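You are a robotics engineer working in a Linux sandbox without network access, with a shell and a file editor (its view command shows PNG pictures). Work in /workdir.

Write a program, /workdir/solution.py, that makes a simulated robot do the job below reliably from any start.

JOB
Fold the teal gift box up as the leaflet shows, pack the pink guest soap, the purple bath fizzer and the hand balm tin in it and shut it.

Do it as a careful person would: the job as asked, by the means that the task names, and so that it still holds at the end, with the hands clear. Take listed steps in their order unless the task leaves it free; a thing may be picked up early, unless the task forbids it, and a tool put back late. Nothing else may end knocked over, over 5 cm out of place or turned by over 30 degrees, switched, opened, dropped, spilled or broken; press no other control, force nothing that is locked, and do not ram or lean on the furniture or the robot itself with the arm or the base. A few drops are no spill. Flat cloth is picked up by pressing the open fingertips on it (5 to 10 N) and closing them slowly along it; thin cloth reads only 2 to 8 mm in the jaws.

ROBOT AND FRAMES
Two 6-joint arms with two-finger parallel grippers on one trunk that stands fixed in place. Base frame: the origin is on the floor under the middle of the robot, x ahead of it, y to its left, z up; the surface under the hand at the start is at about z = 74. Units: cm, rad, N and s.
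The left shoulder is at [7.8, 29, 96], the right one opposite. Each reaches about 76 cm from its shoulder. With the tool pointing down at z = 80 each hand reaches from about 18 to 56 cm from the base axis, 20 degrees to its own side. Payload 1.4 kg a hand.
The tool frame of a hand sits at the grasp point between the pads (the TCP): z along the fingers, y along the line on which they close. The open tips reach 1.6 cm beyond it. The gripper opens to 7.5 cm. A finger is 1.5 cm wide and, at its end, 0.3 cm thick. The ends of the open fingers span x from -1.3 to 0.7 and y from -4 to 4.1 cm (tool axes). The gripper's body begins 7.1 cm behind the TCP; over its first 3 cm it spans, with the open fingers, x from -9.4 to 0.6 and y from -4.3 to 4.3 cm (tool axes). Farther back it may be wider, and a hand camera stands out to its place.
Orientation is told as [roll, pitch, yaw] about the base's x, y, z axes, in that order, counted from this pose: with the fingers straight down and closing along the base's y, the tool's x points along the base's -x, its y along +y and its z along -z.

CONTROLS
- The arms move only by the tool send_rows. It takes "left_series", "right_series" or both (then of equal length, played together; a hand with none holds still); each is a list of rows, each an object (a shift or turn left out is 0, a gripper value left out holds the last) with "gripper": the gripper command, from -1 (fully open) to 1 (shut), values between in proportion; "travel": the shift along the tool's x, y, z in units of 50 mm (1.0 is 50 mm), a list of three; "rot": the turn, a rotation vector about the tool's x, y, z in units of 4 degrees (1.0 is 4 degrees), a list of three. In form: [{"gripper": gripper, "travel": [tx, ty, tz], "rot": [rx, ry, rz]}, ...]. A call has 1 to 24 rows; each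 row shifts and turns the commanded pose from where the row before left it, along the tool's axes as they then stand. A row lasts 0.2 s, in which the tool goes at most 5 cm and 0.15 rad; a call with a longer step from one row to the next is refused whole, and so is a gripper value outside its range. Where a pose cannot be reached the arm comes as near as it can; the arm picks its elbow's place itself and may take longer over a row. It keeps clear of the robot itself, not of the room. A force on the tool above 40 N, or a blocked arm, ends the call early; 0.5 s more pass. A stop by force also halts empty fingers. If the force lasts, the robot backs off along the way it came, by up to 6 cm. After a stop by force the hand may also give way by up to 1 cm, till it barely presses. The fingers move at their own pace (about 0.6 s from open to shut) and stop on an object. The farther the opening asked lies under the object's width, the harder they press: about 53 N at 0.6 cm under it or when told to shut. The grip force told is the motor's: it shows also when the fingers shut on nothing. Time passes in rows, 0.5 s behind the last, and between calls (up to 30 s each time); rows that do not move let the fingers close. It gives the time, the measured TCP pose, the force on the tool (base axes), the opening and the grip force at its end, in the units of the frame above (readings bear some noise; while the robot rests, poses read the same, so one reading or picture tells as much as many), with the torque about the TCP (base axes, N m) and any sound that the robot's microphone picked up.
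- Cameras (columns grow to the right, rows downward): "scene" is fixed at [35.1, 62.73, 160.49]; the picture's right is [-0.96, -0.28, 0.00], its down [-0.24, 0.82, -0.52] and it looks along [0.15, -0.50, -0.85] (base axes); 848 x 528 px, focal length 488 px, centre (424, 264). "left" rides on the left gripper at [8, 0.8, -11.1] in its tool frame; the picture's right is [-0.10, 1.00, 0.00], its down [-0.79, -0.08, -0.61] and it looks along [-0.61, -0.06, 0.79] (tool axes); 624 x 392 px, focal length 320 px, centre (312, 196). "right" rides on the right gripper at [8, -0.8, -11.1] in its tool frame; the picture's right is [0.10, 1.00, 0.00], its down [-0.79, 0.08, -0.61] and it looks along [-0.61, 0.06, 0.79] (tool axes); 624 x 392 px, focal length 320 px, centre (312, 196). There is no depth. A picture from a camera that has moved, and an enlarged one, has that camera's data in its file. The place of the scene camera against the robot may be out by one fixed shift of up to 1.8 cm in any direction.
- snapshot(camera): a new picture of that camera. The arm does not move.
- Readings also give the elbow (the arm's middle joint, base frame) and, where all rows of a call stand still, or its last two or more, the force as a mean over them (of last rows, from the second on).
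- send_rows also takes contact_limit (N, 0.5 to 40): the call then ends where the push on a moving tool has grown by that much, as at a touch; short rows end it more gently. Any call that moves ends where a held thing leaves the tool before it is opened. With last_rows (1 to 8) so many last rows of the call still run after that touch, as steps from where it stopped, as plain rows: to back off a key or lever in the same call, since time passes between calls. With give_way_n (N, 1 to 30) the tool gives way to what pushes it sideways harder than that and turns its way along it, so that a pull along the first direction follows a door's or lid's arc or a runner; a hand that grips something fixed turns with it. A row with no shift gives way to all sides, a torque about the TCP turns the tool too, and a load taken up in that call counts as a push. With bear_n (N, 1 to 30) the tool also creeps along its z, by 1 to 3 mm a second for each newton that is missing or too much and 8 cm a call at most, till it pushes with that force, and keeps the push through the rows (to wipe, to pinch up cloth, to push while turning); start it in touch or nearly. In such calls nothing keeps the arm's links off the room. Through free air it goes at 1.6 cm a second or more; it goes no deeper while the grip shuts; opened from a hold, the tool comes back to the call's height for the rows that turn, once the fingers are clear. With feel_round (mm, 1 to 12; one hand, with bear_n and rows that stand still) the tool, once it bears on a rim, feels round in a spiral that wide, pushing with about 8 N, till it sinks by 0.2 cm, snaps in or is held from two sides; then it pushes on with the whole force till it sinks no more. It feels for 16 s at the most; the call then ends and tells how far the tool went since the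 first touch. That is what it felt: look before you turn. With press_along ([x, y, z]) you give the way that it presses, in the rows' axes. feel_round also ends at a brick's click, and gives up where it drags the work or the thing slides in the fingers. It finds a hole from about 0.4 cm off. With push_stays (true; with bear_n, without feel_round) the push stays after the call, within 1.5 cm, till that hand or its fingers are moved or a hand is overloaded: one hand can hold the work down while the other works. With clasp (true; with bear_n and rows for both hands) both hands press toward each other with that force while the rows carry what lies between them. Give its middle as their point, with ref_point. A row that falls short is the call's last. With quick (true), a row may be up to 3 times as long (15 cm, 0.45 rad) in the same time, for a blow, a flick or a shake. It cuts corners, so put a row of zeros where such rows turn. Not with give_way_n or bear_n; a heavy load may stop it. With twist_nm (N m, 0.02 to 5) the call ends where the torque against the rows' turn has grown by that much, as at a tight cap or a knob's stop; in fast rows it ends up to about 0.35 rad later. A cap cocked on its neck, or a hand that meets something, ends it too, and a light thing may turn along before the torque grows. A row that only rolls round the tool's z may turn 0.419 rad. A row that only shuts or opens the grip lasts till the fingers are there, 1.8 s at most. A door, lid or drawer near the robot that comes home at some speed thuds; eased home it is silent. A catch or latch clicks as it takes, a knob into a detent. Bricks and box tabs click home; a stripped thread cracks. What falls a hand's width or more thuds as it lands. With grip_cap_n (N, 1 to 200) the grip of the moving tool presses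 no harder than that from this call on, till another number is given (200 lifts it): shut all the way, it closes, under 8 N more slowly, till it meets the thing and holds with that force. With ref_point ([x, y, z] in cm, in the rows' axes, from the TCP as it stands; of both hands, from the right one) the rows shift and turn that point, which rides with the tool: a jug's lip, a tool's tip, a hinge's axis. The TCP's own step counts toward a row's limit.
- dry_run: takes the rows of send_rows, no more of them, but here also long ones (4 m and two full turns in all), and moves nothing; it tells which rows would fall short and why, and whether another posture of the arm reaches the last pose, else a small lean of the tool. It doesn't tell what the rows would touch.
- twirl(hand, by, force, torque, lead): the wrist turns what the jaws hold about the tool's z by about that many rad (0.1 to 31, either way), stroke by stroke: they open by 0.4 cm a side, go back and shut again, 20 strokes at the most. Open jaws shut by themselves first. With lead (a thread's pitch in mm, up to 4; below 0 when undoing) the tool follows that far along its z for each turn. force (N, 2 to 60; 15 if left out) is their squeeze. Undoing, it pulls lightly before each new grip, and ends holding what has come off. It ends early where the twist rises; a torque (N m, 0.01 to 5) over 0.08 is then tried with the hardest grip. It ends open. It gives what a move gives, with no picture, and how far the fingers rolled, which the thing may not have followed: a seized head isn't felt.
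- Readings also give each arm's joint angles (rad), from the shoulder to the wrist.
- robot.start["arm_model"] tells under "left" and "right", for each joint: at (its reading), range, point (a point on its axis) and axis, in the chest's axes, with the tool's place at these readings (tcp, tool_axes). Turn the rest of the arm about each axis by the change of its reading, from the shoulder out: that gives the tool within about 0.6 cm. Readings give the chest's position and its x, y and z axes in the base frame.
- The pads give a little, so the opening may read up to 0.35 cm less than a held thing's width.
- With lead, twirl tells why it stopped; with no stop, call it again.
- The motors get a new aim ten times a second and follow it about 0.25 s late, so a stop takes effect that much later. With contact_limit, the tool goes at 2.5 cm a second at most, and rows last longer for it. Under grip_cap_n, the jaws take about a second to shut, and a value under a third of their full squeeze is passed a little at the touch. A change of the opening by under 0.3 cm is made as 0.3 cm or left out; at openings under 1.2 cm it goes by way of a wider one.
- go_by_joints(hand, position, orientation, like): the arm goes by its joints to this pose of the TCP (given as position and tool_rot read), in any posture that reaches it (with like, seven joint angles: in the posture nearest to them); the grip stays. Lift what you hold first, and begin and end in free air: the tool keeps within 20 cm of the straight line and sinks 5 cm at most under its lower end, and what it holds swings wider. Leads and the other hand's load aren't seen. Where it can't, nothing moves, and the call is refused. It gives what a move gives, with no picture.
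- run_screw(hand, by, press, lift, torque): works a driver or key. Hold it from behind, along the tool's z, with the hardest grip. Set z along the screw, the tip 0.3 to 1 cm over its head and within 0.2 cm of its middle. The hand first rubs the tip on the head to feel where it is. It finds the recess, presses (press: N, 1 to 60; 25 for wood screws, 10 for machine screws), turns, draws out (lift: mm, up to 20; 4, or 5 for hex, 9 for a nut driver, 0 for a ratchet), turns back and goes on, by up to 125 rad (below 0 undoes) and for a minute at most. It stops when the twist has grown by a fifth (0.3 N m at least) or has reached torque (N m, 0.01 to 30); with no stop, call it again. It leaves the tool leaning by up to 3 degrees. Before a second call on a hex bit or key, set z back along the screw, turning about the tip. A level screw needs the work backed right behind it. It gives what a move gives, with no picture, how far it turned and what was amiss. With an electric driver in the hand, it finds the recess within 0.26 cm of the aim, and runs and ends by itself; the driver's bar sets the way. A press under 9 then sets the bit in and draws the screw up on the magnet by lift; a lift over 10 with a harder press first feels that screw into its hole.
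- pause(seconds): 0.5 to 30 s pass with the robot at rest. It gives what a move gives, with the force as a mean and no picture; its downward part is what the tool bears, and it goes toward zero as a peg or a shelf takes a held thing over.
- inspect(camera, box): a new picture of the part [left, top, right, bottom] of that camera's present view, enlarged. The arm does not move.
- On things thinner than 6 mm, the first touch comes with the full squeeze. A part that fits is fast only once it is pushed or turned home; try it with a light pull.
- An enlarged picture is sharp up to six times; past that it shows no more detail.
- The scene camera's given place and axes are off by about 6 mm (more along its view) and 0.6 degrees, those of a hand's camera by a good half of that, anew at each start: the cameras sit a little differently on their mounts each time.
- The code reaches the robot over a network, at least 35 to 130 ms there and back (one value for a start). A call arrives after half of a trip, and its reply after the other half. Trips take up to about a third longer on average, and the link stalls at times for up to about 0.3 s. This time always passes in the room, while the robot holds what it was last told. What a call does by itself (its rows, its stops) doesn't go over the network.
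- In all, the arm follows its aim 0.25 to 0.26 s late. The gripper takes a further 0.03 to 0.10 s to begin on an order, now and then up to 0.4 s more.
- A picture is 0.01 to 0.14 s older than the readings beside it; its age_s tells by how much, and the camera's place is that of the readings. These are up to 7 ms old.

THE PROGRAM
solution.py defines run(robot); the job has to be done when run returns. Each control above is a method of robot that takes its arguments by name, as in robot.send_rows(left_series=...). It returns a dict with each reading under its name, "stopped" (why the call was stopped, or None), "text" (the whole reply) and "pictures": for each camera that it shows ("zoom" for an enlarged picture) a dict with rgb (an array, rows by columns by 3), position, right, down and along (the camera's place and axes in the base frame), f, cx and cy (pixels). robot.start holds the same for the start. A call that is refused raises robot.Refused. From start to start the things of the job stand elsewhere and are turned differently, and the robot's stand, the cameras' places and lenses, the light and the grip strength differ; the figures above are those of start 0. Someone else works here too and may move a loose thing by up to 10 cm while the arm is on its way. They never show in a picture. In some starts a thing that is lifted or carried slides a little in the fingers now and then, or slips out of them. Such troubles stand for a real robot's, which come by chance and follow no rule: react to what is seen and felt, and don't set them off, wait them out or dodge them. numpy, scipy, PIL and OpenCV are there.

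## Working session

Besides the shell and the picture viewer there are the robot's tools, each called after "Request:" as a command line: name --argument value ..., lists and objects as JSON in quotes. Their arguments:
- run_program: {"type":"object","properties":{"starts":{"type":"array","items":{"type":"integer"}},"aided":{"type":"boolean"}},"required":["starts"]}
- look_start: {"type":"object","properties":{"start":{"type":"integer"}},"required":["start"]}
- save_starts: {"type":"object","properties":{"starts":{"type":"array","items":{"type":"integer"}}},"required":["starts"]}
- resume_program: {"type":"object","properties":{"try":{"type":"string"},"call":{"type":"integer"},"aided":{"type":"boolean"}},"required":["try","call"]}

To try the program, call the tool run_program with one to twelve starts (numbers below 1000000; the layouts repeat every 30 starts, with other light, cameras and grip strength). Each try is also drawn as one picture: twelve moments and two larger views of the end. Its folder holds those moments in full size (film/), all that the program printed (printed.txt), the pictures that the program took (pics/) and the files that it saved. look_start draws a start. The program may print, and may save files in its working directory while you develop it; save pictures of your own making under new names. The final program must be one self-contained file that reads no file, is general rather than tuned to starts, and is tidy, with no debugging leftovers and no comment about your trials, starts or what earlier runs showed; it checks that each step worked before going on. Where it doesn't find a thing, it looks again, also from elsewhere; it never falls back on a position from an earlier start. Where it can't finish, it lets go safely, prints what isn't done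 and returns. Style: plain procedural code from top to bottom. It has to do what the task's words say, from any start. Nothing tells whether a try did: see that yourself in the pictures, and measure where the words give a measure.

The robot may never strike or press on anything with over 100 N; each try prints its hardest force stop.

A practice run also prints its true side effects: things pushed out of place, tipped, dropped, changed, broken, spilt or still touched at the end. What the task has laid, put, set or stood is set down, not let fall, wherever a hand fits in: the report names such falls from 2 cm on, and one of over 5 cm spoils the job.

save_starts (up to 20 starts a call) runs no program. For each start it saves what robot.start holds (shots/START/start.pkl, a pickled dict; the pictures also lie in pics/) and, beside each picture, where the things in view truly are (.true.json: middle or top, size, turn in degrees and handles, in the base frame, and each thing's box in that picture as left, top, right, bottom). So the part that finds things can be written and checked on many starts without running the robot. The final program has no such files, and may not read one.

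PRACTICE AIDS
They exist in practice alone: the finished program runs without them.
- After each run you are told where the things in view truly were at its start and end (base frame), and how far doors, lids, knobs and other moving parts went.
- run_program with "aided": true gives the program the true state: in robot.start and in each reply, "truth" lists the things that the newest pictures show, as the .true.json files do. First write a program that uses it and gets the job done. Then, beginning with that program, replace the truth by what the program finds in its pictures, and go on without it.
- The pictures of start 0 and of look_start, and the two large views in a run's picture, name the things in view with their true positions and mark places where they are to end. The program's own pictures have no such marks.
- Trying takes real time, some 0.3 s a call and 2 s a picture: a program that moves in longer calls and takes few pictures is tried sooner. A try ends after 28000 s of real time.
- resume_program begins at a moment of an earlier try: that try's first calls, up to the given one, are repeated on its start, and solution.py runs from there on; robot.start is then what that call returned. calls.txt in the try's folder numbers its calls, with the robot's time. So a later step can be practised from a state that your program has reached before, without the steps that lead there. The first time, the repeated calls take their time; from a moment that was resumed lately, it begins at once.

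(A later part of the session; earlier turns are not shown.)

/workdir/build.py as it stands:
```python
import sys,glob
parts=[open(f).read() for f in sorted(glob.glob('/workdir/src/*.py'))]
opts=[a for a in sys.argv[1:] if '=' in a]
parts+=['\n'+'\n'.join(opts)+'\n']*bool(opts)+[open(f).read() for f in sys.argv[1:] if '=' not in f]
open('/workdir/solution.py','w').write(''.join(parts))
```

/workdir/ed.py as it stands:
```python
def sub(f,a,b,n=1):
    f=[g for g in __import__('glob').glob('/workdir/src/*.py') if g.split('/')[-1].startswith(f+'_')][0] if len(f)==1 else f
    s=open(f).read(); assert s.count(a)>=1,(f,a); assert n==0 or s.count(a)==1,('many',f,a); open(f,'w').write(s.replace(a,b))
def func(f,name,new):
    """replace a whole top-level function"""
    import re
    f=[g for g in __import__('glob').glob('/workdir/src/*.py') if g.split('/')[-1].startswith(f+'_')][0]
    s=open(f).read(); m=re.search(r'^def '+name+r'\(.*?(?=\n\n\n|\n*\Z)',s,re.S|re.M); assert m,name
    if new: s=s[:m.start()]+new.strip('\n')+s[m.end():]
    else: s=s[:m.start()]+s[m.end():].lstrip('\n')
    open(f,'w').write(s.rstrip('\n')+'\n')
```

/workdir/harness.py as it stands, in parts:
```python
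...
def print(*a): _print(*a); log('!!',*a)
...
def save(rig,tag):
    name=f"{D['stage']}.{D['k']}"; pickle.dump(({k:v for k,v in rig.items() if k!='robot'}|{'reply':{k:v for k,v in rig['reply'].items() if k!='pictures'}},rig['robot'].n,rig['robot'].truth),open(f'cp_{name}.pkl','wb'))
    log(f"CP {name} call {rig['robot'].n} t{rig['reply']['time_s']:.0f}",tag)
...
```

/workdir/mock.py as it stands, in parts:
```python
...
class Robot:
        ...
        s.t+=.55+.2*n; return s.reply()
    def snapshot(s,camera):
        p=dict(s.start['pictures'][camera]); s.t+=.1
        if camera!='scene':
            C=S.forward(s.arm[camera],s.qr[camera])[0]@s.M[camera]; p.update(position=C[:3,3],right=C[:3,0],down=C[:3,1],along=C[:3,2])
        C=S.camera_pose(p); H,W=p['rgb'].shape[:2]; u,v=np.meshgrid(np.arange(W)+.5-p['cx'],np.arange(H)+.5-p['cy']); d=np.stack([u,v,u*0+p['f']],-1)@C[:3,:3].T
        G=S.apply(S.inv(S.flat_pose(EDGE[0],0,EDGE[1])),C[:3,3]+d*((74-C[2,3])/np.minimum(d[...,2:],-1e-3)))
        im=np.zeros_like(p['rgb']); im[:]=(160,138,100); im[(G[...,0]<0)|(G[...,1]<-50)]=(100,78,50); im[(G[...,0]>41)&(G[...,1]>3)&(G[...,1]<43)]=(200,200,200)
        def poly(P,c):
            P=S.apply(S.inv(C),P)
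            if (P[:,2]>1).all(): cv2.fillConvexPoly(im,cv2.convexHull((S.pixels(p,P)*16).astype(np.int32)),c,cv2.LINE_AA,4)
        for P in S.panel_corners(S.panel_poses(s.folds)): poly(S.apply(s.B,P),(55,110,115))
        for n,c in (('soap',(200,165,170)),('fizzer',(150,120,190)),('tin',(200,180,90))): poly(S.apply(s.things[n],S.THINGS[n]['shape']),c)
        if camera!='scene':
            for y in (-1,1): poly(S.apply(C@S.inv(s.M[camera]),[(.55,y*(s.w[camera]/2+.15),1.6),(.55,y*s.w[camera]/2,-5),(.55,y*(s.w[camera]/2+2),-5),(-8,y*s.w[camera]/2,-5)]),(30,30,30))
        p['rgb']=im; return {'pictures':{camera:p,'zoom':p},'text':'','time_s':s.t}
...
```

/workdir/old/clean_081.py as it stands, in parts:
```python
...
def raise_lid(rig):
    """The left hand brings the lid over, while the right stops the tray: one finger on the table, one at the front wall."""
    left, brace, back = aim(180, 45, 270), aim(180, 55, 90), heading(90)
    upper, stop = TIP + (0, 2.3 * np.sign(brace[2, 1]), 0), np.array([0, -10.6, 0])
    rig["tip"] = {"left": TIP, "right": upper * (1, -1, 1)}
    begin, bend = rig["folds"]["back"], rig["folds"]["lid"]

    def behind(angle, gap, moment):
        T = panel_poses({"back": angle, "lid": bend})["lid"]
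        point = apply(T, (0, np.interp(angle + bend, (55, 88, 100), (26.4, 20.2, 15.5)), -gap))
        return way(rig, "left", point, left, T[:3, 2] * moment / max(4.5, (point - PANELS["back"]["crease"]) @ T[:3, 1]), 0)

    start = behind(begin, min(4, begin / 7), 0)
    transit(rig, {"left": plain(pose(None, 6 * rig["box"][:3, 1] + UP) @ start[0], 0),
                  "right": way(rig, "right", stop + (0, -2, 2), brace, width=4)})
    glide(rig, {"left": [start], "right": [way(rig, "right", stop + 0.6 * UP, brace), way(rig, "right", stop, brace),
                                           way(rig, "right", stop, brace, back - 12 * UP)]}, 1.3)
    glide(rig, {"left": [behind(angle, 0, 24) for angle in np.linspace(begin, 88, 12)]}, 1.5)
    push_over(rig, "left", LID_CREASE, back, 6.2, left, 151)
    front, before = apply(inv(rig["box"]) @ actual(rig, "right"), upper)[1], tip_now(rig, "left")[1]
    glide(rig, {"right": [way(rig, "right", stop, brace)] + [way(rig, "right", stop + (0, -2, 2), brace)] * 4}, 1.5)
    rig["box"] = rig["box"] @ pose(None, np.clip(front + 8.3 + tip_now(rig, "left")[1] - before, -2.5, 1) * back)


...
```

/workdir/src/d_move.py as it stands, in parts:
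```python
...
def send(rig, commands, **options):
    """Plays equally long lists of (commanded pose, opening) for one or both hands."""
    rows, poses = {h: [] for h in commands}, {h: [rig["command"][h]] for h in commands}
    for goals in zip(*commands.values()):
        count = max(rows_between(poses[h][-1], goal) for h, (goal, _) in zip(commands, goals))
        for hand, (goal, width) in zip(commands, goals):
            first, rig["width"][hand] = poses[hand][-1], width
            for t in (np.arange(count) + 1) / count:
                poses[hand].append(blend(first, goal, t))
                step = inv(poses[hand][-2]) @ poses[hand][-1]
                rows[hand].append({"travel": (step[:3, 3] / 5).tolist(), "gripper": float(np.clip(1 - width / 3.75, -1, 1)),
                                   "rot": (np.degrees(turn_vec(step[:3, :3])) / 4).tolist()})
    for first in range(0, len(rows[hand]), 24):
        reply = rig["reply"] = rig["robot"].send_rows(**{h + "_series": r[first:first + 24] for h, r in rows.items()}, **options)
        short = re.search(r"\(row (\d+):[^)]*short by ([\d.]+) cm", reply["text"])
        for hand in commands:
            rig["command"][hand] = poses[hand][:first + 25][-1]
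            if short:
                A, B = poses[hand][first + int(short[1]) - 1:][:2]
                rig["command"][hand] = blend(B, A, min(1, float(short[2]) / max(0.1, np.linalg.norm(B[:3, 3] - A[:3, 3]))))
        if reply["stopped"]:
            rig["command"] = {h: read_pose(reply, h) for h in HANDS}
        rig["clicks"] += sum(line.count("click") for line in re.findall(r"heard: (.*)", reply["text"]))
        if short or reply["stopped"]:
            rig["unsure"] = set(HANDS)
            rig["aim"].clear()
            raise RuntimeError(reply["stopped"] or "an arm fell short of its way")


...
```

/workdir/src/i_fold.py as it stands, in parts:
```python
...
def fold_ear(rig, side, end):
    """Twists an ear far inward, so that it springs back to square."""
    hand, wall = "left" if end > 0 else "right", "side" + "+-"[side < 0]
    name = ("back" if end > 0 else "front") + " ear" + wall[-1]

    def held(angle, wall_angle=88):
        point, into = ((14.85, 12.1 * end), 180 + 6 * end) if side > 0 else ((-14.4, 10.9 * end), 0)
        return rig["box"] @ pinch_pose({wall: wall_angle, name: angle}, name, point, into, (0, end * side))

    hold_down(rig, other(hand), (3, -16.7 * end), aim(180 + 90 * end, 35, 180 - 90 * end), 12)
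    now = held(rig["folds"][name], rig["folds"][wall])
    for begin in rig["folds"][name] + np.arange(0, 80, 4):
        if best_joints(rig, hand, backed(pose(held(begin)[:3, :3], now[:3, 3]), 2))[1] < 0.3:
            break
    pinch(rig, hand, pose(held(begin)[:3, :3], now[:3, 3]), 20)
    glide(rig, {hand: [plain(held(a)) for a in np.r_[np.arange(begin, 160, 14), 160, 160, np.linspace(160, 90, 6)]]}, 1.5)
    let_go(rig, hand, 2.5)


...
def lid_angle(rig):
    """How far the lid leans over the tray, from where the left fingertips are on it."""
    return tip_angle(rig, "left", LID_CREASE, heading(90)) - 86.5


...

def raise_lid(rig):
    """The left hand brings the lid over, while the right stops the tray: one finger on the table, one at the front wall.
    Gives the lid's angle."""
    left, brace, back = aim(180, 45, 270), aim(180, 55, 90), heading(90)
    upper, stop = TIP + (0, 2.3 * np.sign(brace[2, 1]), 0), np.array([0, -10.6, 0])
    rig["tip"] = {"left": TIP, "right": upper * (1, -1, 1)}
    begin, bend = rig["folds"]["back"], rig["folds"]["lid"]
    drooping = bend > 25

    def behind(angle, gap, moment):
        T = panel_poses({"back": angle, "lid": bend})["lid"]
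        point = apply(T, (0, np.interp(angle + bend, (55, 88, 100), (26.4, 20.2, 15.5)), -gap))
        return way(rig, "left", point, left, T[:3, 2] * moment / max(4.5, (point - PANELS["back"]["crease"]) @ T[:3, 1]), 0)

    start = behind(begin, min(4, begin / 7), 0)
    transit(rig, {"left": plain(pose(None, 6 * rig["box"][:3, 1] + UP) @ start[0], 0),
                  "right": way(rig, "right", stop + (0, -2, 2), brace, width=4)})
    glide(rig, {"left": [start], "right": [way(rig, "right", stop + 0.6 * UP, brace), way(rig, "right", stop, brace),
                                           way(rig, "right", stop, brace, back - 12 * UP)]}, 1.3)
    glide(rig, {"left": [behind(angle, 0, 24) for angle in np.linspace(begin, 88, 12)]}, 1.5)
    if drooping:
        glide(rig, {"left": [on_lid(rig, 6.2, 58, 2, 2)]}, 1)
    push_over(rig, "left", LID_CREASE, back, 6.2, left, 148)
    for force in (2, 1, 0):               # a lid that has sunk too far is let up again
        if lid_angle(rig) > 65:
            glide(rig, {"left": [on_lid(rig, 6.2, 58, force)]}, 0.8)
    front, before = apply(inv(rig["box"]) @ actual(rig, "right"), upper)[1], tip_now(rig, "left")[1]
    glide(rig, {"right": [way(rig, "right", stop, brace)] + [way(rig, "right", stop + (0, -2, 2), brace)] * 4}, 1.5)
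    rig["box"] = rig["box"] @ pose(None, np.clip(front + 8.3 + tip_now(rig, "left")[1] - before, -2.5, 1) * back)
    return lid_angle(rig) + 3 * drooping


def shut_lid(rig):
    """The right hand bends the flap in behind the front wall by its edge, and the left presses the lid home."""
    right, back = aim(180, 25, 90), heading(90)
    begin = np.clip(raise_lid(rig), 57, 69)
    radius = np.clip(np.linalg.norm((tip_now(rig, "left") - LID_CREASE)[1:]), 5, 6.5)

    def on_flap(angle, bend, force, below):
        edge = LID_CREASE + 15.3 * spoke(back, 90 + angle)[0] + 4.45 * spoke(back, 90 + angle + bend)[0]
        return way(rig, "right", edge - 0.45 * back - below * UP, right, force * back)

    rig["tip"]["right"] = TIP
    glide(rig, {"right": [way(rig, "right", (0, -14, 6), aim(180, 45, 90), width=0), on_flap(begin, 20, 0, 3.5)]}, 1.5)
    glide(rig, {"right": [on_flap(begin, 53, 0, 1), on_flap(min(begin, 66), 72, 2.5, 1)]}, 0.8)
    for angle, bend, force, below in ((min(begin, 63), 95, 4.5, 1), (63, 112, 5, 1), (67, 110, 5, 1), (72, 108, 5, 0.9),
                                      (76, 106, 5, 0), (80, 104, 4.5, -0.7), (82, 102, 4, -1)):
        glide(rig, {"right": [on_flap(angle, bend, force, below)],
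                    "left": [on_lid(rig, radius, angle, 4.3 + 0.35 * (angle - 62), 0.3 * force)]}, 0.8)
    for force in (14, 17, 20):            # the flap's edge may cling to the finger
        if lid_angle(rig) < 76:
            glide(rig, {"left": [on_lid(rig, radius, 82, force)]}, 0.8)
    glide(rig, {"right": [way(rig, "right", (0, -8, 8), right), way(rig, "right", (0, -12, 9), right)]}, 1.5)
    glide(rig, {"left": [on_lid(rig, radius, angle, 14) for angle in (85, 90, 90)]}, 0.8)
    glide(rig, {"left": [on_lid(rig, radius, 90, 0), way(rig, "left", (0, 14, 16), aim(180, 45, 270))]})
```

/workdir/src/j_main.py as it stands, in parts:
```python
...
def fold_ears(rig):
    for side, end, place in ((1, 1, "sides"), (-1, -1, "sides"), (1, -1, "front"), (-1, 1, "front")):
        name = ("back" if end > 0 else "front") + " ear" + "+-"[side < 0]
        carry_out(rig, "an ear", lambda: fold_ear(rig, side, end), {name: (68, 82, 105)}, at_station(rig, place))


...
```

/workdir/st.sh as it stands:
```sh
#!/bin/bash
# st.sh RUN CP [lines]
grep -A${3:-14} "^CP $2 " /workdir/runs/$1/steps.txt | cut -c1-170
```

Request:
resume_program --try "081_start26" --call 428 --aided true

```text
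start 26: the program ran to its end; ended at 956 s after 25 calls; force stops 0; side effects: none; picture: runs/089_start26/film.png
truly, at the start (base frame, cm): teal gift box middle [50.8, 4.2, 74.1], turned 9.0 degrees; pink guest soap middle [41.8, -34.9, 75.2], turned 50.0 degrees; teal gift box inside top [50.7, 4.4, 74.3], turned 9.0 degrees; purple bath fizzer middle [25.2, -24.2, 75.1], turned 33.0 degrees; hand balm tin middle [59.9, -20.6, 75.0], turned 75.0 degrees; teal gift box left side middle [38.6, 2.3, 74.1], turned to 0.0 degrees (shut 90.0, open 0.0); teal gift box left back ear middle [36.9, 12.9, 74.1], turned to 0.0 degrees (shut 90.0, open 0.0); teal gift box left front ear middle [40.3, -8.3, 74.1], turned to -0.0 degrees (shut 90.0, open 0.0); teal gift box left lid wing middle [36.3, 23.7, 74.1], turned to 0.0 degrees (shut 90.0, open 0.0); teal gift box back wall middle [49.1, 14.9, 74.1], turned to -0.0 degrees (shut 90.0, open 0.0); teal gift box inner wall middle [53.4, -12.3, 74.1], turned to -0.0 degrees (shut 90.0, open 0.0); teal gift box wall top middle [52.9, -9.4, 74.1], turned to -0.0 degrees (shut 90.0, open 0.0); teal gift box lid middle [47.5, 25.1, 74.1], turned to 0.0 degrees (shut 90.0, open 0.0); teal gift box front wall middle [52.4, -6.5, 74.1], turned to -0.0 degrees (shut 90.0, open 0.0); teal gift box lid flap middle [46.0, 34.8, 74.1], turned to 0.0 degrees (shut 90.0, open 0.0); teal gift box right back ear middle [61.2, 16.7, 74.1], turned to 0.0 degrees (shut 90.0, open 0.0)
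truly, at the end (base frame, cm): teal gift box left side middle [31.4, -5.9, 76.8], turned to 89.7 degrees (shut 90.0, open 0.0); teal gift box left lid wing middle [32.1, -5.4, 77.1], turned to 98.2 degrees (shut 90.0, open 0.0); teal gift box lid middle [41.0, -4.8, 79.1], turned to 94.6 degrees (shut 90.0, open 0.0); teal gift box wall top middle [41.4, -13.3, 79.5], turned to 85.7 degrees (shut 90.0, open 0.0); teal gift box left back ear middle [34.0, 2.0, 76.8], turned to 89.5 degrees (shut 90.0, open 0.0); teal gift box inner wall middle [41.4, -13.0, 76.9], turned to 93.5 degrees (shut 90.0, open 0.0); teal gift box lid flap middle [41.4, -12.5, 76.6], turned to 85.2 degrees (shut 90.0, open 0.0); teal gift box front wall middle [41.4, -13.7, 76.8], turned to 89.5 degrees (shut 90.0, open 0.0); teal gift box back wall middle [40.7, 2.8, 76.8], turned to 87.8 degrees (shut 90.0, open 0.0); teal gift box right side middle [50.7, -5.1, 76.8], turned to 89.7 degrees (shut 90.0, open 0.0)
truly, parts that move: teal gift box left side turns from 90 (shut) to 0 (open) degrees: 0 at the start, 0 to 89.7 on the way, 89.7 at the end; teal gift box left back ear turns from 90 (shut) to 0 (open) degrees: 0 at the start, 0 to 90.1 on the way, 89.5 at the end; teal gift box left front ear turns from 90 (shut) to 0 (open) degrees: -0 at the start, -0 to -0 on the way, -0 at the end; teal gift box left lid wing turns from 90 (shut) to 0 (open) degrees: 0 at the start, 0 to 98.5 on the way, 98.2 at the end; teal gift box back wall turns from 90 (shut) to 0 (open) degrees: -0 at the start, -0 to 90.5 on the way, 87.8 at the end; teal gift box inner wall turns from 90 (shut) to 0 (open) degrees: -0 at the start, -0 to 93.8 on the way, 93.5 at the end; teal gift box wall top turns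 from 90 (shut) to 0 (open) degrees: -0 at the start, -0 to 85.7 on the way, 85.7 at the end; teal gift box lid turns from 90 (shut) to 0 (open) degrees: 0 at the start, 0 to 94.7 on the way, 94.6 at the end
The box is folded, packed and shut.
```

```bash
cd /workdir && python3 build.py "RESUME=('082_start28','7.0')" "RELOOK={'back':89,'lid':92,'flap':86}" harness.py
```

```text
(no output)
```

Request:
resume_program --try "081_start28" --call 464 --aided true

```text
start 28: the program ran to its end; ended at 1011 s after 23 calls; force stops 0; side effects: none; picture: runs/090_start28/film.png
truly, at the start (base frame, cm): teal gift box middle [39.7, 27.4, 74.1], turned 31.0 degrees; pink guest soap middle [34.3, -5.8, 75.2], turned -86.0 degrees; teal gift box inside top [39.6, 27.5, 74.3], turned 31.0 degrees; purple bath fizzer middle [47.7, -1.5, 75.1], turned 93.0 degrees; hand balm tin middle [63.7, 10.9, 75.0], turned 24.0 degrees; teal gift box left side middle [29.2, 21.0, 74.1], turned to 0.0 degrees (shut 90.0, open 0.0); teal gift box left back ear middle [23.6, 30.2, 74.1], turned to 0.0 degrees (shut 90.0, open 0.0); teal gift box left front ear middle [34.8, 11.8, 74.1], turned to -0.0 degrees (shut 90.0, open 0.0); teal gift box back wall middle [34.1, 36.6, 74.1], turned to -0.0 degrees (shut 90.0, open 0.0); teal gift box front wall middle [45.3, 18.1, 74.1], turned to -0.0 degrees (shut 90.0, open 0.0); teal gift box wall top middle [46.9, 15.5, 74.1], turned to -0.0 degrees (shut 90.0, open 0.0); teal gift box inner wall middle [48.4, 13.0, 74.1], turned to -0.0 degrees (shut 90.0, open 0.0); teal gift box left lid wing middle [19.0, 39.9, 74.1], turned to 0.0 degrees (shut 90.0, open 0.0); teal gift box right side middle [50.3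, 33.7, 74.1], turned to -0.0 degrees (shut 90.0, open 0.0); teal gift box lid middle [28.8, 45.5, 74.1], turned to -0.0 degrees (shut 90.0, open 0.0); teal gift box right back ear middle [44.7, 42.9, 74.1], turned to 0.0 degrees (shut 90.0, open 0.0)
truly, at the end (base frame, cm): teal gift box left side middle [31.4, -4.1, 76.8], turned to 89.7 degrees (shut 90.0, open 0.0); teal gift box left lid wing middle [32.1, -3.6, 77.1], turned to 98.3 degrees (shut 90.0, open 0.0); teal gift box wall top middle [41.7, -11.1, 79.5], turned to 84.8 degrees (shut 90.0, open 0.0); teal gift box lid middle [41.0, -2.6, 79.1], turned to 94.7 degrees (shut 90.0, open 0.0); teal gift box left back ear middle [33.6, 3.9, 76.8], turned to 89.5 degrees (shut 90.0, open 0.0); teal gift box inner wall middle [41.7, -10.8, 76.9], turned to 94.5 degrees (shut 90.0, open 0.0); teal gift box front wall middle [41.7, -11.5, 76.8], turned to 89.5 degrees (shut 90.0, open 0.0); teal gift box lid flap middle [41.6, -10.3, 76.6], turned to 84.9 degrees (shut 90.0, open 0.0); teal gift box back wall middle [40.3, 4.9, 76.8], turned to 87.8 degrees (shut 90.0, open 0.0); teal gift box right side middle [50.7, -2.5, 76.8], turned to 89.7 degrees (shut 90.0, open 0.0)
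truly, parts that move: teal gift box left side turns from 90 (shut) to 0 (open) degrees: 0 at the start, 0 to 89.7 on the way, 89.7 at the end; teal gift box left back ear turns from 90 (shut) to 0 (open) degrees: 0 at the start, 0 to 90 on the way, 89.5 at the end; teal gift box left front ear turns from 90 (shut) to 0 (open) degrees: -0 at the start, -0 to -0 on the way, -0 at the end; teal gift box back wall turns from 90 (shut) to 0 (open) degrees: -0 at the start, -0 to 90.5 on the way, 87.8 at the end; teal gift box front wall turns from 90 (shut) to 0 (open) degrees: -0 at the start, -0 to 89.5 on the way, 89.5 at the end; teal gift box wall top turns from 90 (shut) to 0 (open) degrees: -0 at the start, -0 to 84.9 on the way, 84.8 at the end; teal gift box inner wall turns from 90 (shut) to 0 (open) degrees: -0 at the start, -0 to 94.6 on the way, 94.5 at the end; teal gift box left lid wing turns from 90 (shut) to 0 (open) degrees: 0 at the start, 0 to 98.5 on the way, 98.3 at the end
The box is folded, packed and shut.
```

```bash
cd /workdir && python3 lidstat.py 89; python3 build.py
```

```text
089 26 | tip61 r5.9 lid66 fl47 b0.2 [66 51 up-1.9] [60 105 up-2.3] [84 112 up1.4] ez2.8 b0.2 OK
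090 28 | tip57 r6.2 lid65 fl32 b0.4 [65 42 up-2.1] [58 98 up-3.0] [82 112 up1.1] ez3.2 b0.4 OK
```

```bash
cd /workdir && cat > /tmp/e.py <<'EOF'
from ed import *
sub('i','''one at the front wall.
    Gives the lid's angle."""''','''one at the front wall."""''')
sub('i','''    drooping = bend > 25
''','')
sub('i','''    if drooping:
''','''    if bend > 25:
''')
sub('i','''    return lid_angle(rig) + 3 * drooping
''','')
sub('i','''    begin = np.clip(raise_lid(rig), 57, 69)
''','''    raise_lid(rig)
    begin = np.clip(lid_angle(rig), 57, 68)
''')
EOF
PYTHONPATH=. python3 /tmp/e.py; python3 build.py; grep -B10 -A5 go_by_joints runs/081_start22/calls.txt | tail -18 | tr '\n' ';' | sed 's/send_rows/R/g; s/snapshot/S/g'; echo; ./st.sh 082_start22 5.4 5; n=$(grep "^CP 5.4" runs/082_start22/log.txt | cut -d' ' -f4); sed -n "$n,$((n+9))p" runs/082_start22/calls.txt | tr '\n' ';' | sed 's/send_rows/R/g; s/snapshot/S/g'; echo; grep -h "passed its limit" runs/07[0-9]*/printed.txt | cut -c1-70 | sort | uniq -c
```

```text
--;285 615.4 s R;286 616.3 s R;287 617.3 s R;288 622.5 s R;289 622.5 s S;290 622.6 s S;291 627.6 s R;292 630.2 s R;293 633.4 s R;294 638.9 s R;295 639.7 s go_by_joints;296 640.4 s go_by_joints;297 641.2 s R;298 642.5 s R;299 647.2 s R;300 647.3 s S;301 647.4 s S;
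CP 5.4 call 287 t621 the back wall
 628 hold_down:8 L[-0.1 16. 0.4] F[-0.2 -0.5 -19.7] box[0.1 0.3] 0 t0 wing-=7
 642 fold_back:10 R[0.3 -1.4 16.4] F[-0.1 0.1 0.4] box[0.2 0.2] 0 t32 be-=83 back=30 top=83 inner=96 lid=2 be+=83
 643 retreat:2 R[0.2 -4. 20.3] F[0.2 -0.3 0.6] box[0.2 0.2] 0 t32 
 look296 [39.5 -6.9] -16 ag0.98 err[-0.1 -0.3] -0.3 back=28/26
CP 5.5 call 296 t648 a wing
287 620.9 s S;288 626.0 s R;289 628.5 s R;290 632.0 s R;291 637.4 s R;292 641.8 s R;293 642.9 s R;294 648.2 s R;295 648.2 s S;296 648.3 s S;
      1 Trouble with a wing: stopped in row 3 (left hand): the force on the to
      1 Trouble with starting a side's crease: stopped in row 6 (left hand): t
      1 Trouble with the back wall: stopped in row 24 (right hand): the force 
      1 Trouble with the front wall: stopped in row 6 (right hand): the force 
```

```bash
cd /workdir && f=$(grep -l "back wall: stopped" runs/07[0-9]*/printed.txt); r=$(basename $(dirname $f)); echo $r; ./st.sh $r 5.4 12; grep -h "fold_back:10" runs/07[3-5]*/steps.txt | sed 's/.*R\[/R[/; s/ [bf]e[+-]=[0-9]*//g; s/ \(top\|inner\|side.\|wing.\|flap\|front\)=[0-9]*//g' | cut -c1-80 | head -12
```

```text
072_start38
CP 5.4 call 372 t804 the back wall
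 812 hold_down:8 L[-0.6 17.9 0.9] F[0.4 -3.5 -24.1] box[0.4 0.2] 1 t0 
 STOP 820.7 stopped in row 24 (right hand): the force on the tool passed its limit at 40 N (the readings are from after the stop); the commanded pose is now the measured 
 821 fold_back:10 R[-0.1 3.1 16.2] F[0.1 -0.2 0.4] box[0.3 4.5] 1 t9 lid=5 back=10 top=82 inner=97
 824 retreat:2 L[2. 21.9 13.9] F[2.8 -3.8 -20.4] box[0.6 4.5] 1 t0 back=13
 look382 [39.8 -2.8] -17 ag0.94 err[-0.5 -0.3] -0.6 back=16/13
!! Trouble with the back wall: stopped in row 24 (right hand): the force on the tool passed its limit at 40 N (the readings are from after the stop); the commanded pose i
 835 pinch:3 R[-9.8 2.7 3.6] F[0.4 0.7 -1.] box[0.5 0.3] 1 t0 
 grip right 0.23
 840 drag_once:6 R[-8.8 -0.6 3.6] F[-0. -1.1 1.7] box[1.3 -3.4] -0 t0 
 842 let_go:2 R[-9.7 0.4 6.8] F[-0.2 -0.9 1.6] box[0.4 0.3] 1 t0 
 look391 [39.6 -6.6] -18 ag0.94 err[-0.4 -0.3] -0.8
 855 hold_down:8 L[-0.2 17.7 1.1] F[0.3 -3.3 -24.1] box[0.3 0.4] 1 t13 lid=2
R[0. -1.3 16.1] F[0. -1.3 2.1] box[0.3 0.3] 0 t32 back=29 lid=2
R[-0.1 -1.5 16.] F[0.2 -0.5 1.6] box[-0. -0.] 0 t29 back=28
R[-0.1 -1.5 16.1] F[-0.2 -1. 1.] box[0.1 0.] 0 t29 back=29
R[-0.1 -1.3 16.4] F[0. -1. 1.6] box[0.4 0.2] 0 t31 lid=2 back=29
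R[-0. -1.9 15.9] F[-0. 0.4 0.6] box[0.4 0.1] 0 t30 back=29
R[0.2 -1.1 16.2] F[0.2 -1.3 1.9] box[0.3 0.3] 1 t31 back=29
R[-0.2 -1.5 16.] F[0.1 -0.7 1.3] box[-0.1 -0.1] -1 t30 back=30
R[-0. -1.4 16.4] F[-0. -0.5 0.5] box[0.1 0.3] 0 t31 back=30
R[-0.1 -1.5 16.3] F[-0. -0.4 0.7] box[0.3 -0.1] 0 t29 back=28
R[-0.1 -1.2 16.3] F[0.2 -1.2 2.1] box[0.1 0.3] -0 t28 back=28
R[-0.1 -1.5 16.1] F[-0.2 -0.7 1.3] box[0.6 0.2] -0 t28 back=28
R[-0.2 -1.4 16.2] F[0.2 -0.4 1.4] box[0.2 -0.1] 1 t29 back=29
```

```bash
cd /workdir && python3 build.py "RESUME=('082_start22','5.4')" RELOOK=1 MAXSTEPS=1 harness.py
```

```text
(no output)
```

Request:
resume_program --try "081_start22" --call 290 --aided true

```text
start 22: the program ran to its end; ended at 652 s after 12 calls; force stops 0; side effects: none; picture: runs/091_start22/film.png
truly, at the start (base frame, cm): teal gift box middle [48.4, 14.4, 74.1], turned 10.0 degrees; pink guest soap middle [63.4, -15.8, 75.2], turned -111.0 degrees; teal gift box inside top [48.4, 14.6, 74.3], turned 10.0 degrees; purple bath fizzer middle [35.4, -20.5, 75.1], turned -90.0 degrees; hand balm tin middle [54.4, -21.8, 75.0], turned 154.0 degrees; teal gift box left side middle [36.3, 12.3, 74.1], turned to 0.0 degrees (shut 90.0, open 0.0); teal gift box left back ear middle [34.4, 22.9, 74.1], turned to 0.0 degrees (shut 90.0, open 0.0); teal gift box left front ear middle [38.1, 1.7, 74.1], turned to -0.0 degrees (shut 90.0, open 0.0); teal gift box back wall middle [46.5, 25.1, 74.1], turned to -0.0 degrees (shut 90.0, open 0.0); teal gift box front wall middle [50.3, 3.8, 74.1], turned to -0.0 degrees (shut 90.0, open 0.0); teal gift box left lid wing middle [33.6, 33.6, 74.1], turned to 0.0 degrees (shut 90.0, open 0.0);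 teal gift box wall top middle [50.8, 0.8, 74.1], turned to -0.0 degrees (shut 90.0, open 0.0); teal gift box inner wall middle [51.3, -2.1, 74.1], turned to -0.0 degrees (shut 90.0, open 0.0); teal gift box lid middle [44.7, 35.2, 74.1], turned to 0.0 degrees (shut 90.0, open 0.0); teal gift box right side middle [60.5, 16.6, 74.1], turned to 0.0 degrees (shut 90.0, open 0.0); teal gift box right back ear middle [58.6, 27.1, 74.1], turned to 0.0 degrees (shut 90.0, open 0.0)
truly, at the end (base frame, cm): teal gift box middle [40.5, -5.7, 74.1], turned -16.0 degrees; pink guest soap middle [55.2, -36.5, 75.2], turned -178.0 degrees; teal gift box inside top [40.6, -5.5, 74.3], turned -16.0 degrees; purple bath fizzer middle [37.2, -37.0, 75.1], turned -99.0 degrees; hand balm tin middle [45.2, -36.8, 75.0], turned 149.0 degrees; teal gift box left lid wing middle [35.0, 16.0, 81.4], turned to 7.1 degrees (shut 90.0, open 0.0); teal gift box left side middle [31.2, -3.0, 76.8], turned to 88.9 degrees (shut 90.0, open 0.0); teal gift box wall top middle [38.4, -13.2, 79.5], turned to 83.1 degrees (shut 90.0, open 0.0); teal gift box lid flap middle [48.0, 20.4, 86.7], turned to 7.4 degrees (shut 90.0, open 0.0); teal gift box inner wall middle [38.5, -12.8, 76.9], turned to 96.0 degrees (shut 90.0, open 0.0); teal gift box front wall middle [38.3, -13.5, 76.8], turned to 89.5 degrees (shut 90.0, open 0.0); teal gift box left back ear middle [36.2, 4.1, 76.9], turned to 83.0 degrees (shut 90.0, open 0.0); teal gift box lid middle [45.8, 12.8, 81.0], turned to 5.4 degrees (shut 90.0, open 0.0); teal gift box back wall middle [43.4, 4.4, 75.4], turned to 28.7 degrees (shut 90.0, open 0.0); teal gift box right side middle [49.8, -8.3, 76.8], turned to 88.9 degrees (shut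 90.0, open 0.0); teal gift box right back ear middle [49.3, 0.3, 76.9], turned to 83.0 degrees (shut 90.0, open 0.0)
truly, parts that move: teal gift box left side turns from 90 (shut) to 0 (open) degrees: 0 at the start, 0 to 161.5 on the way, 88.9 at the end; teal gift box left back ear turns from 90 (shut) to 0 (open) degrees: 0 at the start, -78.9 to 147.4 on the way, 83 at the end; teal gift box left front ear turns from 90 (shut) to 0 (open) degrees: -0 at the start, -78.9 to 149.1 on the way, 89.6 at the end; teal gift box back wall turns from 90 (shut) to 0 (open) degrees: -0 at the start, -0.7 to 68.1 on the way, 28.7 at the end; teal gift box front wall turns from 90 (shut) to 0 (open) degrees: -0 at the start, -0.7 to 90.5 on the way, 89.5 at the end; teal gift box left lid wing turns from 90 (shut) to 0 (open) degrees: 0 at the start, 0 to 7.1 on the way, 7.1 at the end; teal gift box wall top turns from 90 (shut) to 0 (open) degrees: -0 at the start, -0.1 to 97 on the way, 83.1 at the end; teal gift box inner wall turns from 90 (shut) to 0 (open) degrees: -0 at the start, -0 to 109.3 on the way, 96 at the end
```

```bash
cd /workdir && python3 build.py; head -12 runs/091_start22/steps.txt | cut -c1-200
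```

```text
 look290 [39.9 -6.] -17 ag0.98 err[-0.1 -0.1] -0.0
CP 5.4 call 290 t625 the back wall
 632 hold_down:8 L[-0.1 16.1 0.4] F[-0. -0.6 -19.7] box[0.1 0.1] 0 t0 side-=90 be-=80 fe-=90 front=90 wing-=7 top=94 inner=85 side+=90 be+=80 fe+=90 wing+=8 flap=7
 646 fold_back:10 R[0.1 -1.3 16.4] F[0.1 -0.4 1.] box[0. 0.1] 0 t32 be-=83 back=30 top=83 inner=96 lid=2 be+=83
 647 retreat:2 R[0.3 -3.8 20.4] F[0.1 -0.1 0.5] box[0. 0.1] 0 t32 
 look299 [39.8 -6.2] -17 ag0.98 err[-0.1 -0.2] -0.0 back=32/29
CP 5.5 call 299 t652 a wing
END wall 41 cpu 1
```

```bash
cd /workdir && cat > solution.py <<'EOF'
def run(robot):
    print("\n".join(l for l in robot.start["text"].split("\n") if l.split(":")[0][-5:] in ("ition", "force", "ngles", "elbow") or "stop" in l))
    robot.snapshot(camera="right")
    robot.snapshot(camera="left")
EOF
```

```text
(no output)
```

Request:
resume_program --try "081_start22" --call 294 --aided true

```text
start 22: the program ran to its end; ended at 639 s after 2 calls; force stops 1, the hardest at 40 N; side effects: wb box back is still touched; picture: runs/092_start22/film.png
truly, at the start (base frame, cm): teal gift box middle [48.4, 14.4, 74.1], turned 10.0 degrees; pink guest soap middle [63.4, -15.8, 75.2], turned -111.0 degrees; teal gift box inside top [48.4, 14.6, 74.3], turned 10.0 degrees; purple bath fizzer middle [35.4, -20.5, 75.1], turned -90.0 degrees; hand balm tin middle [54.4, -21.8, 75.0], turned 154.0 degrees; teal gift box left side middle [36.3, 12.3, 74.1], turned to 0.0 degrees (shut 90.0, open 0.0); teal gift box left back ear middle [34.4, 22.9, 74.1], turned to 0.0 degrees (shut 90.0, open 0.0); teal gift box left front ear middle [38.1, 1.7, 74.1], turned to -0.0 degrees (shut 90.0, open 0.0); teal gift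 box back wall middle [46.5, 25.1, 74.1], turned to -0.0 degrees (shut 90.0, open 0.0); teal gift box front wall middle [50.3, 3.8, 74.1], turned to -0.0 degrees (shut 90.0, open 0.0); teal gift box left lid wing middle [33.6, 33.6, 74.1], turned to 0.0 degrees (shut 90.0, open 0.0); teal gift box wall top middle [50.8, 0.8, 74.1], turned to -0.0 degrees (shut 90.0, open 0.0); teal gift box inner wall middle [51.3, -2.1, 74.1], turned to -0.0 degrees (shut 90.0, open 0.0); teal gift box lid middle [44.7, 35.2, 74.1], turned to 0.0 degrees (shut 90.0, open 0.0); teal gift box right side middle [60.5, 16.6, 74.1], turned to 0.0 degrees (shut 90.0, open 0.0); teal gift box right back ear middle [58.6, 27.1, 74.1], turned to 0.0 degrees (shut 90.0, open 0.0)
truly, at the end (base frame, cm): teal gift box middle [42.1, -0.5, 75.2], turned -16.0 degrees; pink guest soap middle [55.2, -36.5, 75.2], turned -178.0 degrees; teal gift box inside top [42.1, -0.3, 75.3], turned -16.0 degrees; hand balm tin middle [45.2, -36.8, 75.0], turned 149.0 degrees; teal gift box back wall middle [45.0, 9.9, 74.3], turned to 11.3 degrees (shut 90.0, open 0.0); teal gift box right back ear middle [51.0, 6.0, 76.8], turned to 80.6 degrees (shut 90.0, open 0.0); teal gift box left back ear middle [37.8, 9.6, 76.8], turned to 80.9 degrees (shut 90.0, open 0.0); teal gift box lid middle [47.7, 19.7, 76.0], turned to 7.2 degrees (shut 90.0, open 0.0); teal gift box wall top middle [40.2, -7.3, 81.5], turned to 82.4 degrees (shut 90.0, open 0.0); teal gift box inner wall middle [40.2, -7.3, 78.9], turned to 96.8 degrees (shut 90.0, open 0.0); teal gift box right side middle [51.5, -2.8, 77.8], turned to 88.8 degrees (shut 90.0, open 0.0); teal gift box front wall middle [40.0, -8.0, 78.9], turned to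 89.5 degrees (shut 90.0, open 0.0); teal gift box left side middle [32.8, 2.5, 77.8], turned to 88.8 degrees (shut 90.0, open 0.0); teal gift box right lid wing middle [58.6, 16.9, 76.4], turned to 7.7 degrees (shut 90.0, open 0.0); teal gift box left lid wing middle [37.0, 22.9, 76.3], turned to 7.1 degrees (shut 90.0, open 0.0); teal gift box left front ear middle [33.6, -5.8, 78.9], turned to 89.6 degrees (shut 90.0, open 0.0)
truly, parts that move: teal gift box left side turns from 90 (shut) to 0 (open) degrees: 0 at the start, 0 to 89.6 on the way, 88.8 at the end; teal gift box left back ear turns from 90 (shut) to 0 (open) degrees: 0 at the start, 0 to 81.4 on the way, 80.9 at the end; teal gift box left front ear turns from 90 (shut) to 0 (open) degrees: -0 at the start, -0 to 89.6 on the way, 89.6 at the end; teal gift box back wall turns from 90 (shut) to 0 (open) degrees: -0 at the start, -0 to 16.7 on the way, 11.3 at the end; teal gift box front wall turns from 90 (shut) to 0 (open) degrees: -0 at the start, -0 to 89.5 on the way, 89.5 at the end; teal gift box left lid wing turns from 90 (shut) to 0 (open) degrees: 0 at the start, 0 to 7.1 on the way, 7.1 at the end; teal gift box wall top turns from 90 (shut) to 0 (open) degrees: -0 at the start, -0 to 94 on the way, 82.4 at the end; teal gift box inner wall turns from 90 (shut) to 0 (open) degrees: -0 at the start, -0 to 96.8 on the way, 96.8 at the end
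left_position: [45.18, 10.07, 76.47]
left_force: [2.1, -3.1, 2.4]
left_gripper_force: 1.5
left_joint angles: [0.316, 0.846, 0.0, 1.543, 0.717, 0.908, -1.515]
left_elbow: [26.72, 23.19, 113.51]
right_position: [41.06, -1.37, 92.68]
right_force: [0.6, -0.1, 1.0]
right_gripper_force: 0.1
right_joint angles: [0.483, 0.466, 0.0, 1.574, 0.7, 1.213, 0.881]
right_elbow: [18.29, -23.52, 119.6]
chest position: [-0.01, 0.0, 96.02]
stops so far: 1, the hardest at 40 N
stopped in row 24 (right hand): the force on the tool passed its limit at 40 N (the readings are from after the stop); the commanded pose is now the measured one
```

```bash
cd /workdir && python3 build.py; ls runs/092_start22/film runs/092_start22/pics; python3 - <<'EOF'
from PIL import Image
im=Image.open('/workdir/runs/092_start22/film.png'); w,h=im.size; im.crop((0,h-400,w,h)).save('/workdir/a.png')
EOF
```

```text
runs/092_start22/film:
00_623s.png
01_623s.png
02_623s.png
03_623s.png
04_623s.png
05_623s.png
06_639s.png
07_639s.png
08_639s.png
09_639s.png
10_639s.png
11_639s.png

runs/092_start22/pics:
342_right.json
342_right.png
343_left.json
343_left.png
```

View /workdir/a.png

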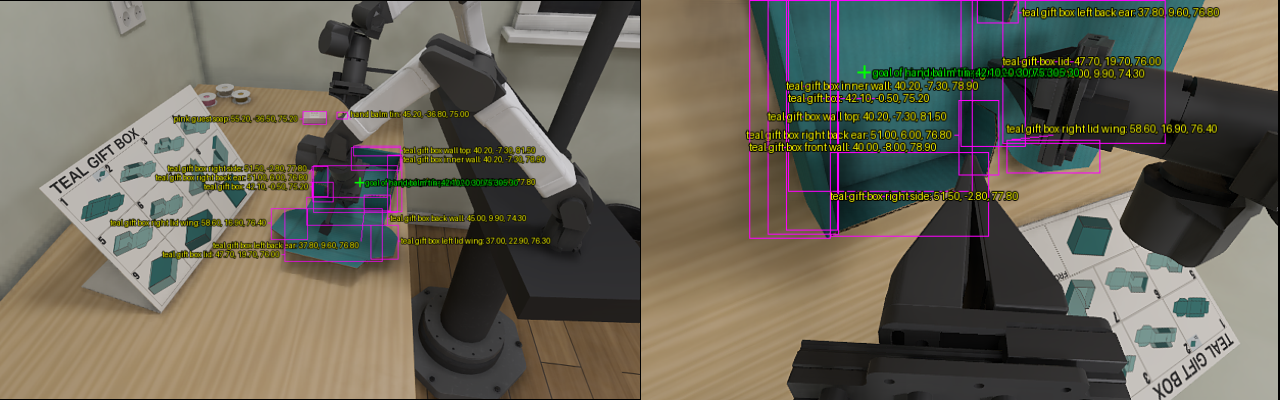

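```bash
cd /workdir && cat > /tmp/e.py <<'EOF'
from ed import *
sub('i','''np.r_[np.arange(begin, 160, 14), 160, 160, np.linspace(160, 90, 6)]''','''np.r_[np.arange(begin, 160, 14), [164] * 14, np.linspace(160, 90, 6)]''')
EOF
PYTHONPATH=. python3 /tmp/e.py; python3 build.py "RESUME=('082_start22','3.0')" UNTIL=3 harness.py; grep "^CP 3" runs/082_start22/log.txt; grep -h "fold_ear:1[0-9]" runs/082_start22/steps.txt | cut -c1-120
```

```text
CP 3.0 call 159 t309 fold_ears
CP 3.1 call 159 t309 an ear
CP 3.2 call 171 t342 an ear
CP 3.3 call 183 t373 an ear
CP 3.4 call 205 t428 an ear
 335 fold_ear:15 L[6.1 8.1 4.3] F[-0.4 -0.9 -1.5] box[0. 0.1] 1 t0 side+=89 be+=90
 367 fold_ear:15 R[-7.3 -7.7 3.4] F[0.4 -0.4 -0.1] box[-0.2 0.1] -2 t0 side-=89 fe-=92
 420 fold_ear:15 R[6.2 -8.1 4.1] F[-0.5 0.9 -0.8] box[0.1 0.1] -0 t0 fe+=90
 452 fold_ear:15 L[-7.2 7.4 3.7] F[0.5 0.3 -1.] box[-0.3 0.] 1 t0 be-=91
```

Request:
resume_program --try "082_start22" --call 159 --aided true

```text
start 22: the program ran to its end; ended at 471 s after 62 calls; force stops 0; side effects: none; picture: runs/093_start22/film.png
truly, at the start (base frame, cm): teal gift box middle [48.4, 14.4, 74.1], turned 10.0 degrees; pink guest soap middle [63.4, -15.8, 75.2], turned -111.0 degrees; teal gift box inside top [48.4, 14.6, 74.3], turned 10.0 degrees; purple bath fizzer middle [35.4, -20.5, 75.1], turned -90.0 degrees; hand balm tin middle [54.4, -21.8, 75.0], turned 154.0 degrees; teal gift box left side middle [36.3, 12.3, 74.1], turned to 0.0 degrees (shut 90.0, open 0.0); teal gift box left back ear middle [34.4, 22.9, 74.1], turned to 0.0 degrees (shut 90.0, open 0.0); teal gift box left front ear middle [38.1, 1.7, 74.1], turned to -0.0 degrees (shut 90.0, open 0.0); teal gift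 box back wall middle [46.5, 25.1, 74.1], turned to -0.0 degrees (shut 90.0, open 0.0); teal gift box front wall middle [50.3, 3.8, 74.1], turned to -0.0 degrees (shut 90.0, open 0.0); teal gift box left lid wing middle [33.6, 33.6, 74.1], turned to 0.0 degrees (shut 90.0, open 0.0); teal gift box wall top middle [50.8, 0.8, 74.1], turned to -0.0 degrees (shut 90.0, open 0.0); teal gift box inner wall middle [51.3, -2.1, 74.1], turned to -0.0 degrees (shut 90.0, open 0.0); teal gift box lid middle [44.7, 35.2, 74.1], turned to 0.0 degrees (shut 90.0, open 0.0); teal gift box right side middle [60.5, 16.6, 74.1], turned to 0.0 degrees (shut 90.0, open 0.0); teal gift box right back ear middle [58.6, 27.1, 74.1], turned to 0.0 degrees (shut 90.0, open 0.0)
truly, at the end (base frame, cm): teal gift box middle [40.9, -5.8, 74.2], turned -16.0 degrees; pink guest soap middle [55.5, -36.7, 75.2], turned -179.0 degrees; teal gift box inside top [40.9, -5.6, 74.3], turned -16.0 degrees; purple bath fizzer middle [37.4, -37.1, 75.1], turned -99.0 degrees; hand balm tin middle [45.2, -37.0, 75.0], turned 150.0 degrees; teal gift box left front ear middle [32.2, -11.5, 76.9], turned to 89.4 degrees (shut 90.0, open 0.0); teal gift box left side middle [31.5, -3.2, 76.8], turned to 88.5 degrees (shut 90.0, open 0.0); teal gift box left back ear middle [36.5, 3.6, 76.9], turned to 89.1 degrees (shut 90.0, open 0.0); teal gift box left lid wing middle [35.8, 17.9, 74.2], turned to 0.0 degrees (shut 90.0, open 0.0); teal gift box front wall middle [37.9, -16.2, 74.2], turned to 0.0 degrees (shut 90.0, open 0.0); teal gift box wall top middle [37.1, -19.1, 74.2], turned to -0.1 degrees (shut 90.0, open 0.0); teal gift box right front ear middle [45.3, -15.2, 76.9], turned to 89.8 degrees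 (shut 90.0, open 0.0); teal gift box inner wall middle [36.3, -21.9, 74.1], turned to 0.1 degrees (shut 90.0, open 0.0); teal gift box right side middle [50.2, -8.4, 76.8], turned to 88.0 degrees (shut 90.0, open 0.0); teal gift box back wall middle [43.8, 4.6, 74.2], turned to -0.0 degrees (shut 90.0, open 0.0); teal gift box right back ear middle [49.5, -0.1, 76.9], turned to 89.6 degrees (shut 90.0, open 0.0)
truly, parts that move: teal gift box left side turns from 90 (shut) to 0 (open) degrees: 0 at the start, 0 to 161.5 on the way, 88.5 at the end; teal gift box left back ear turns from 90 (shut) to 0 (open) degrees: 0 at the start, -78.9 to 146.8 on the way, 89.1 at the end; teal gift box left front ear turns from 90 (shut) to 0 (open) degrees: -0 at the start, -78.9 to 150.1 on the way, 89.4 at the end; teal gift box back wall turns from 90 (shut) to 0 (open) degrees: -0 at the start, -0.7 to 1.3 on the way, -0 at the end; teal gift box front wall turns from 90 (shut) to 0 (open) degrees: -0 at the start, -0.5 to 0.5 on the way, 0 at the end; teal gift box left lid wing turns from 90 (shut) to 0 (open) degrees: 0 at the start, 0 to 0 on the way, 0 at the end; teal gift box wall top turns from 90 (shut) to 0 (open) degrees: -0 at the start, -0.1 to 0.1 on the way, -0.1 at the end; teal gift box inner wall turns from 90 (shut) to 0 (open) degrees: -0 at the start, -0 to 0.3 on the way, 0.1 at the end
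```

```bash
cd /workdir && python3 build.py; grep -h "look\|MISS\|STOP" runs/093_start22/log.txt | cut -c1-130
```

```text
 look172 [41.6 10.4] 20 ag0.98 err[-0.3 0.] -0.3 be+=95/90
 look185 [41.2 10.2] 18 ag0.98 err[-0.2 0.] 0.2 fe-=87/90
 look195 [40.6 -6.2] -17 ag0.98 err[-0.1 -0.1] -0.0
 look208 [40.5 -6.2] -17 ag0.98 err[-0.1 -0.1] 0.7 fe+=90/90
 look221 [40.2 -6.1] -16 ag0.98 err[-0.1 0.] 0.7 be-=92/89
```

```bash
cd /workdir && cat > /tmp/e.py <<'EOF'
from ed import *
sub('i','''[164] * 14''','''[162] * 8''')
sub('i','''Twists an ear far inward, so that it springs back to square.''','''Twists an ear far inward and holds it there a moment, so that it springs back to square.''')
sub('j','''(68, 82, 105)''','''(70, 86, 110)''')
EOF
PYTHONPATH=. python3 /tmp/e.py; python3 build.py harness.py
```

```text
(no output)
```

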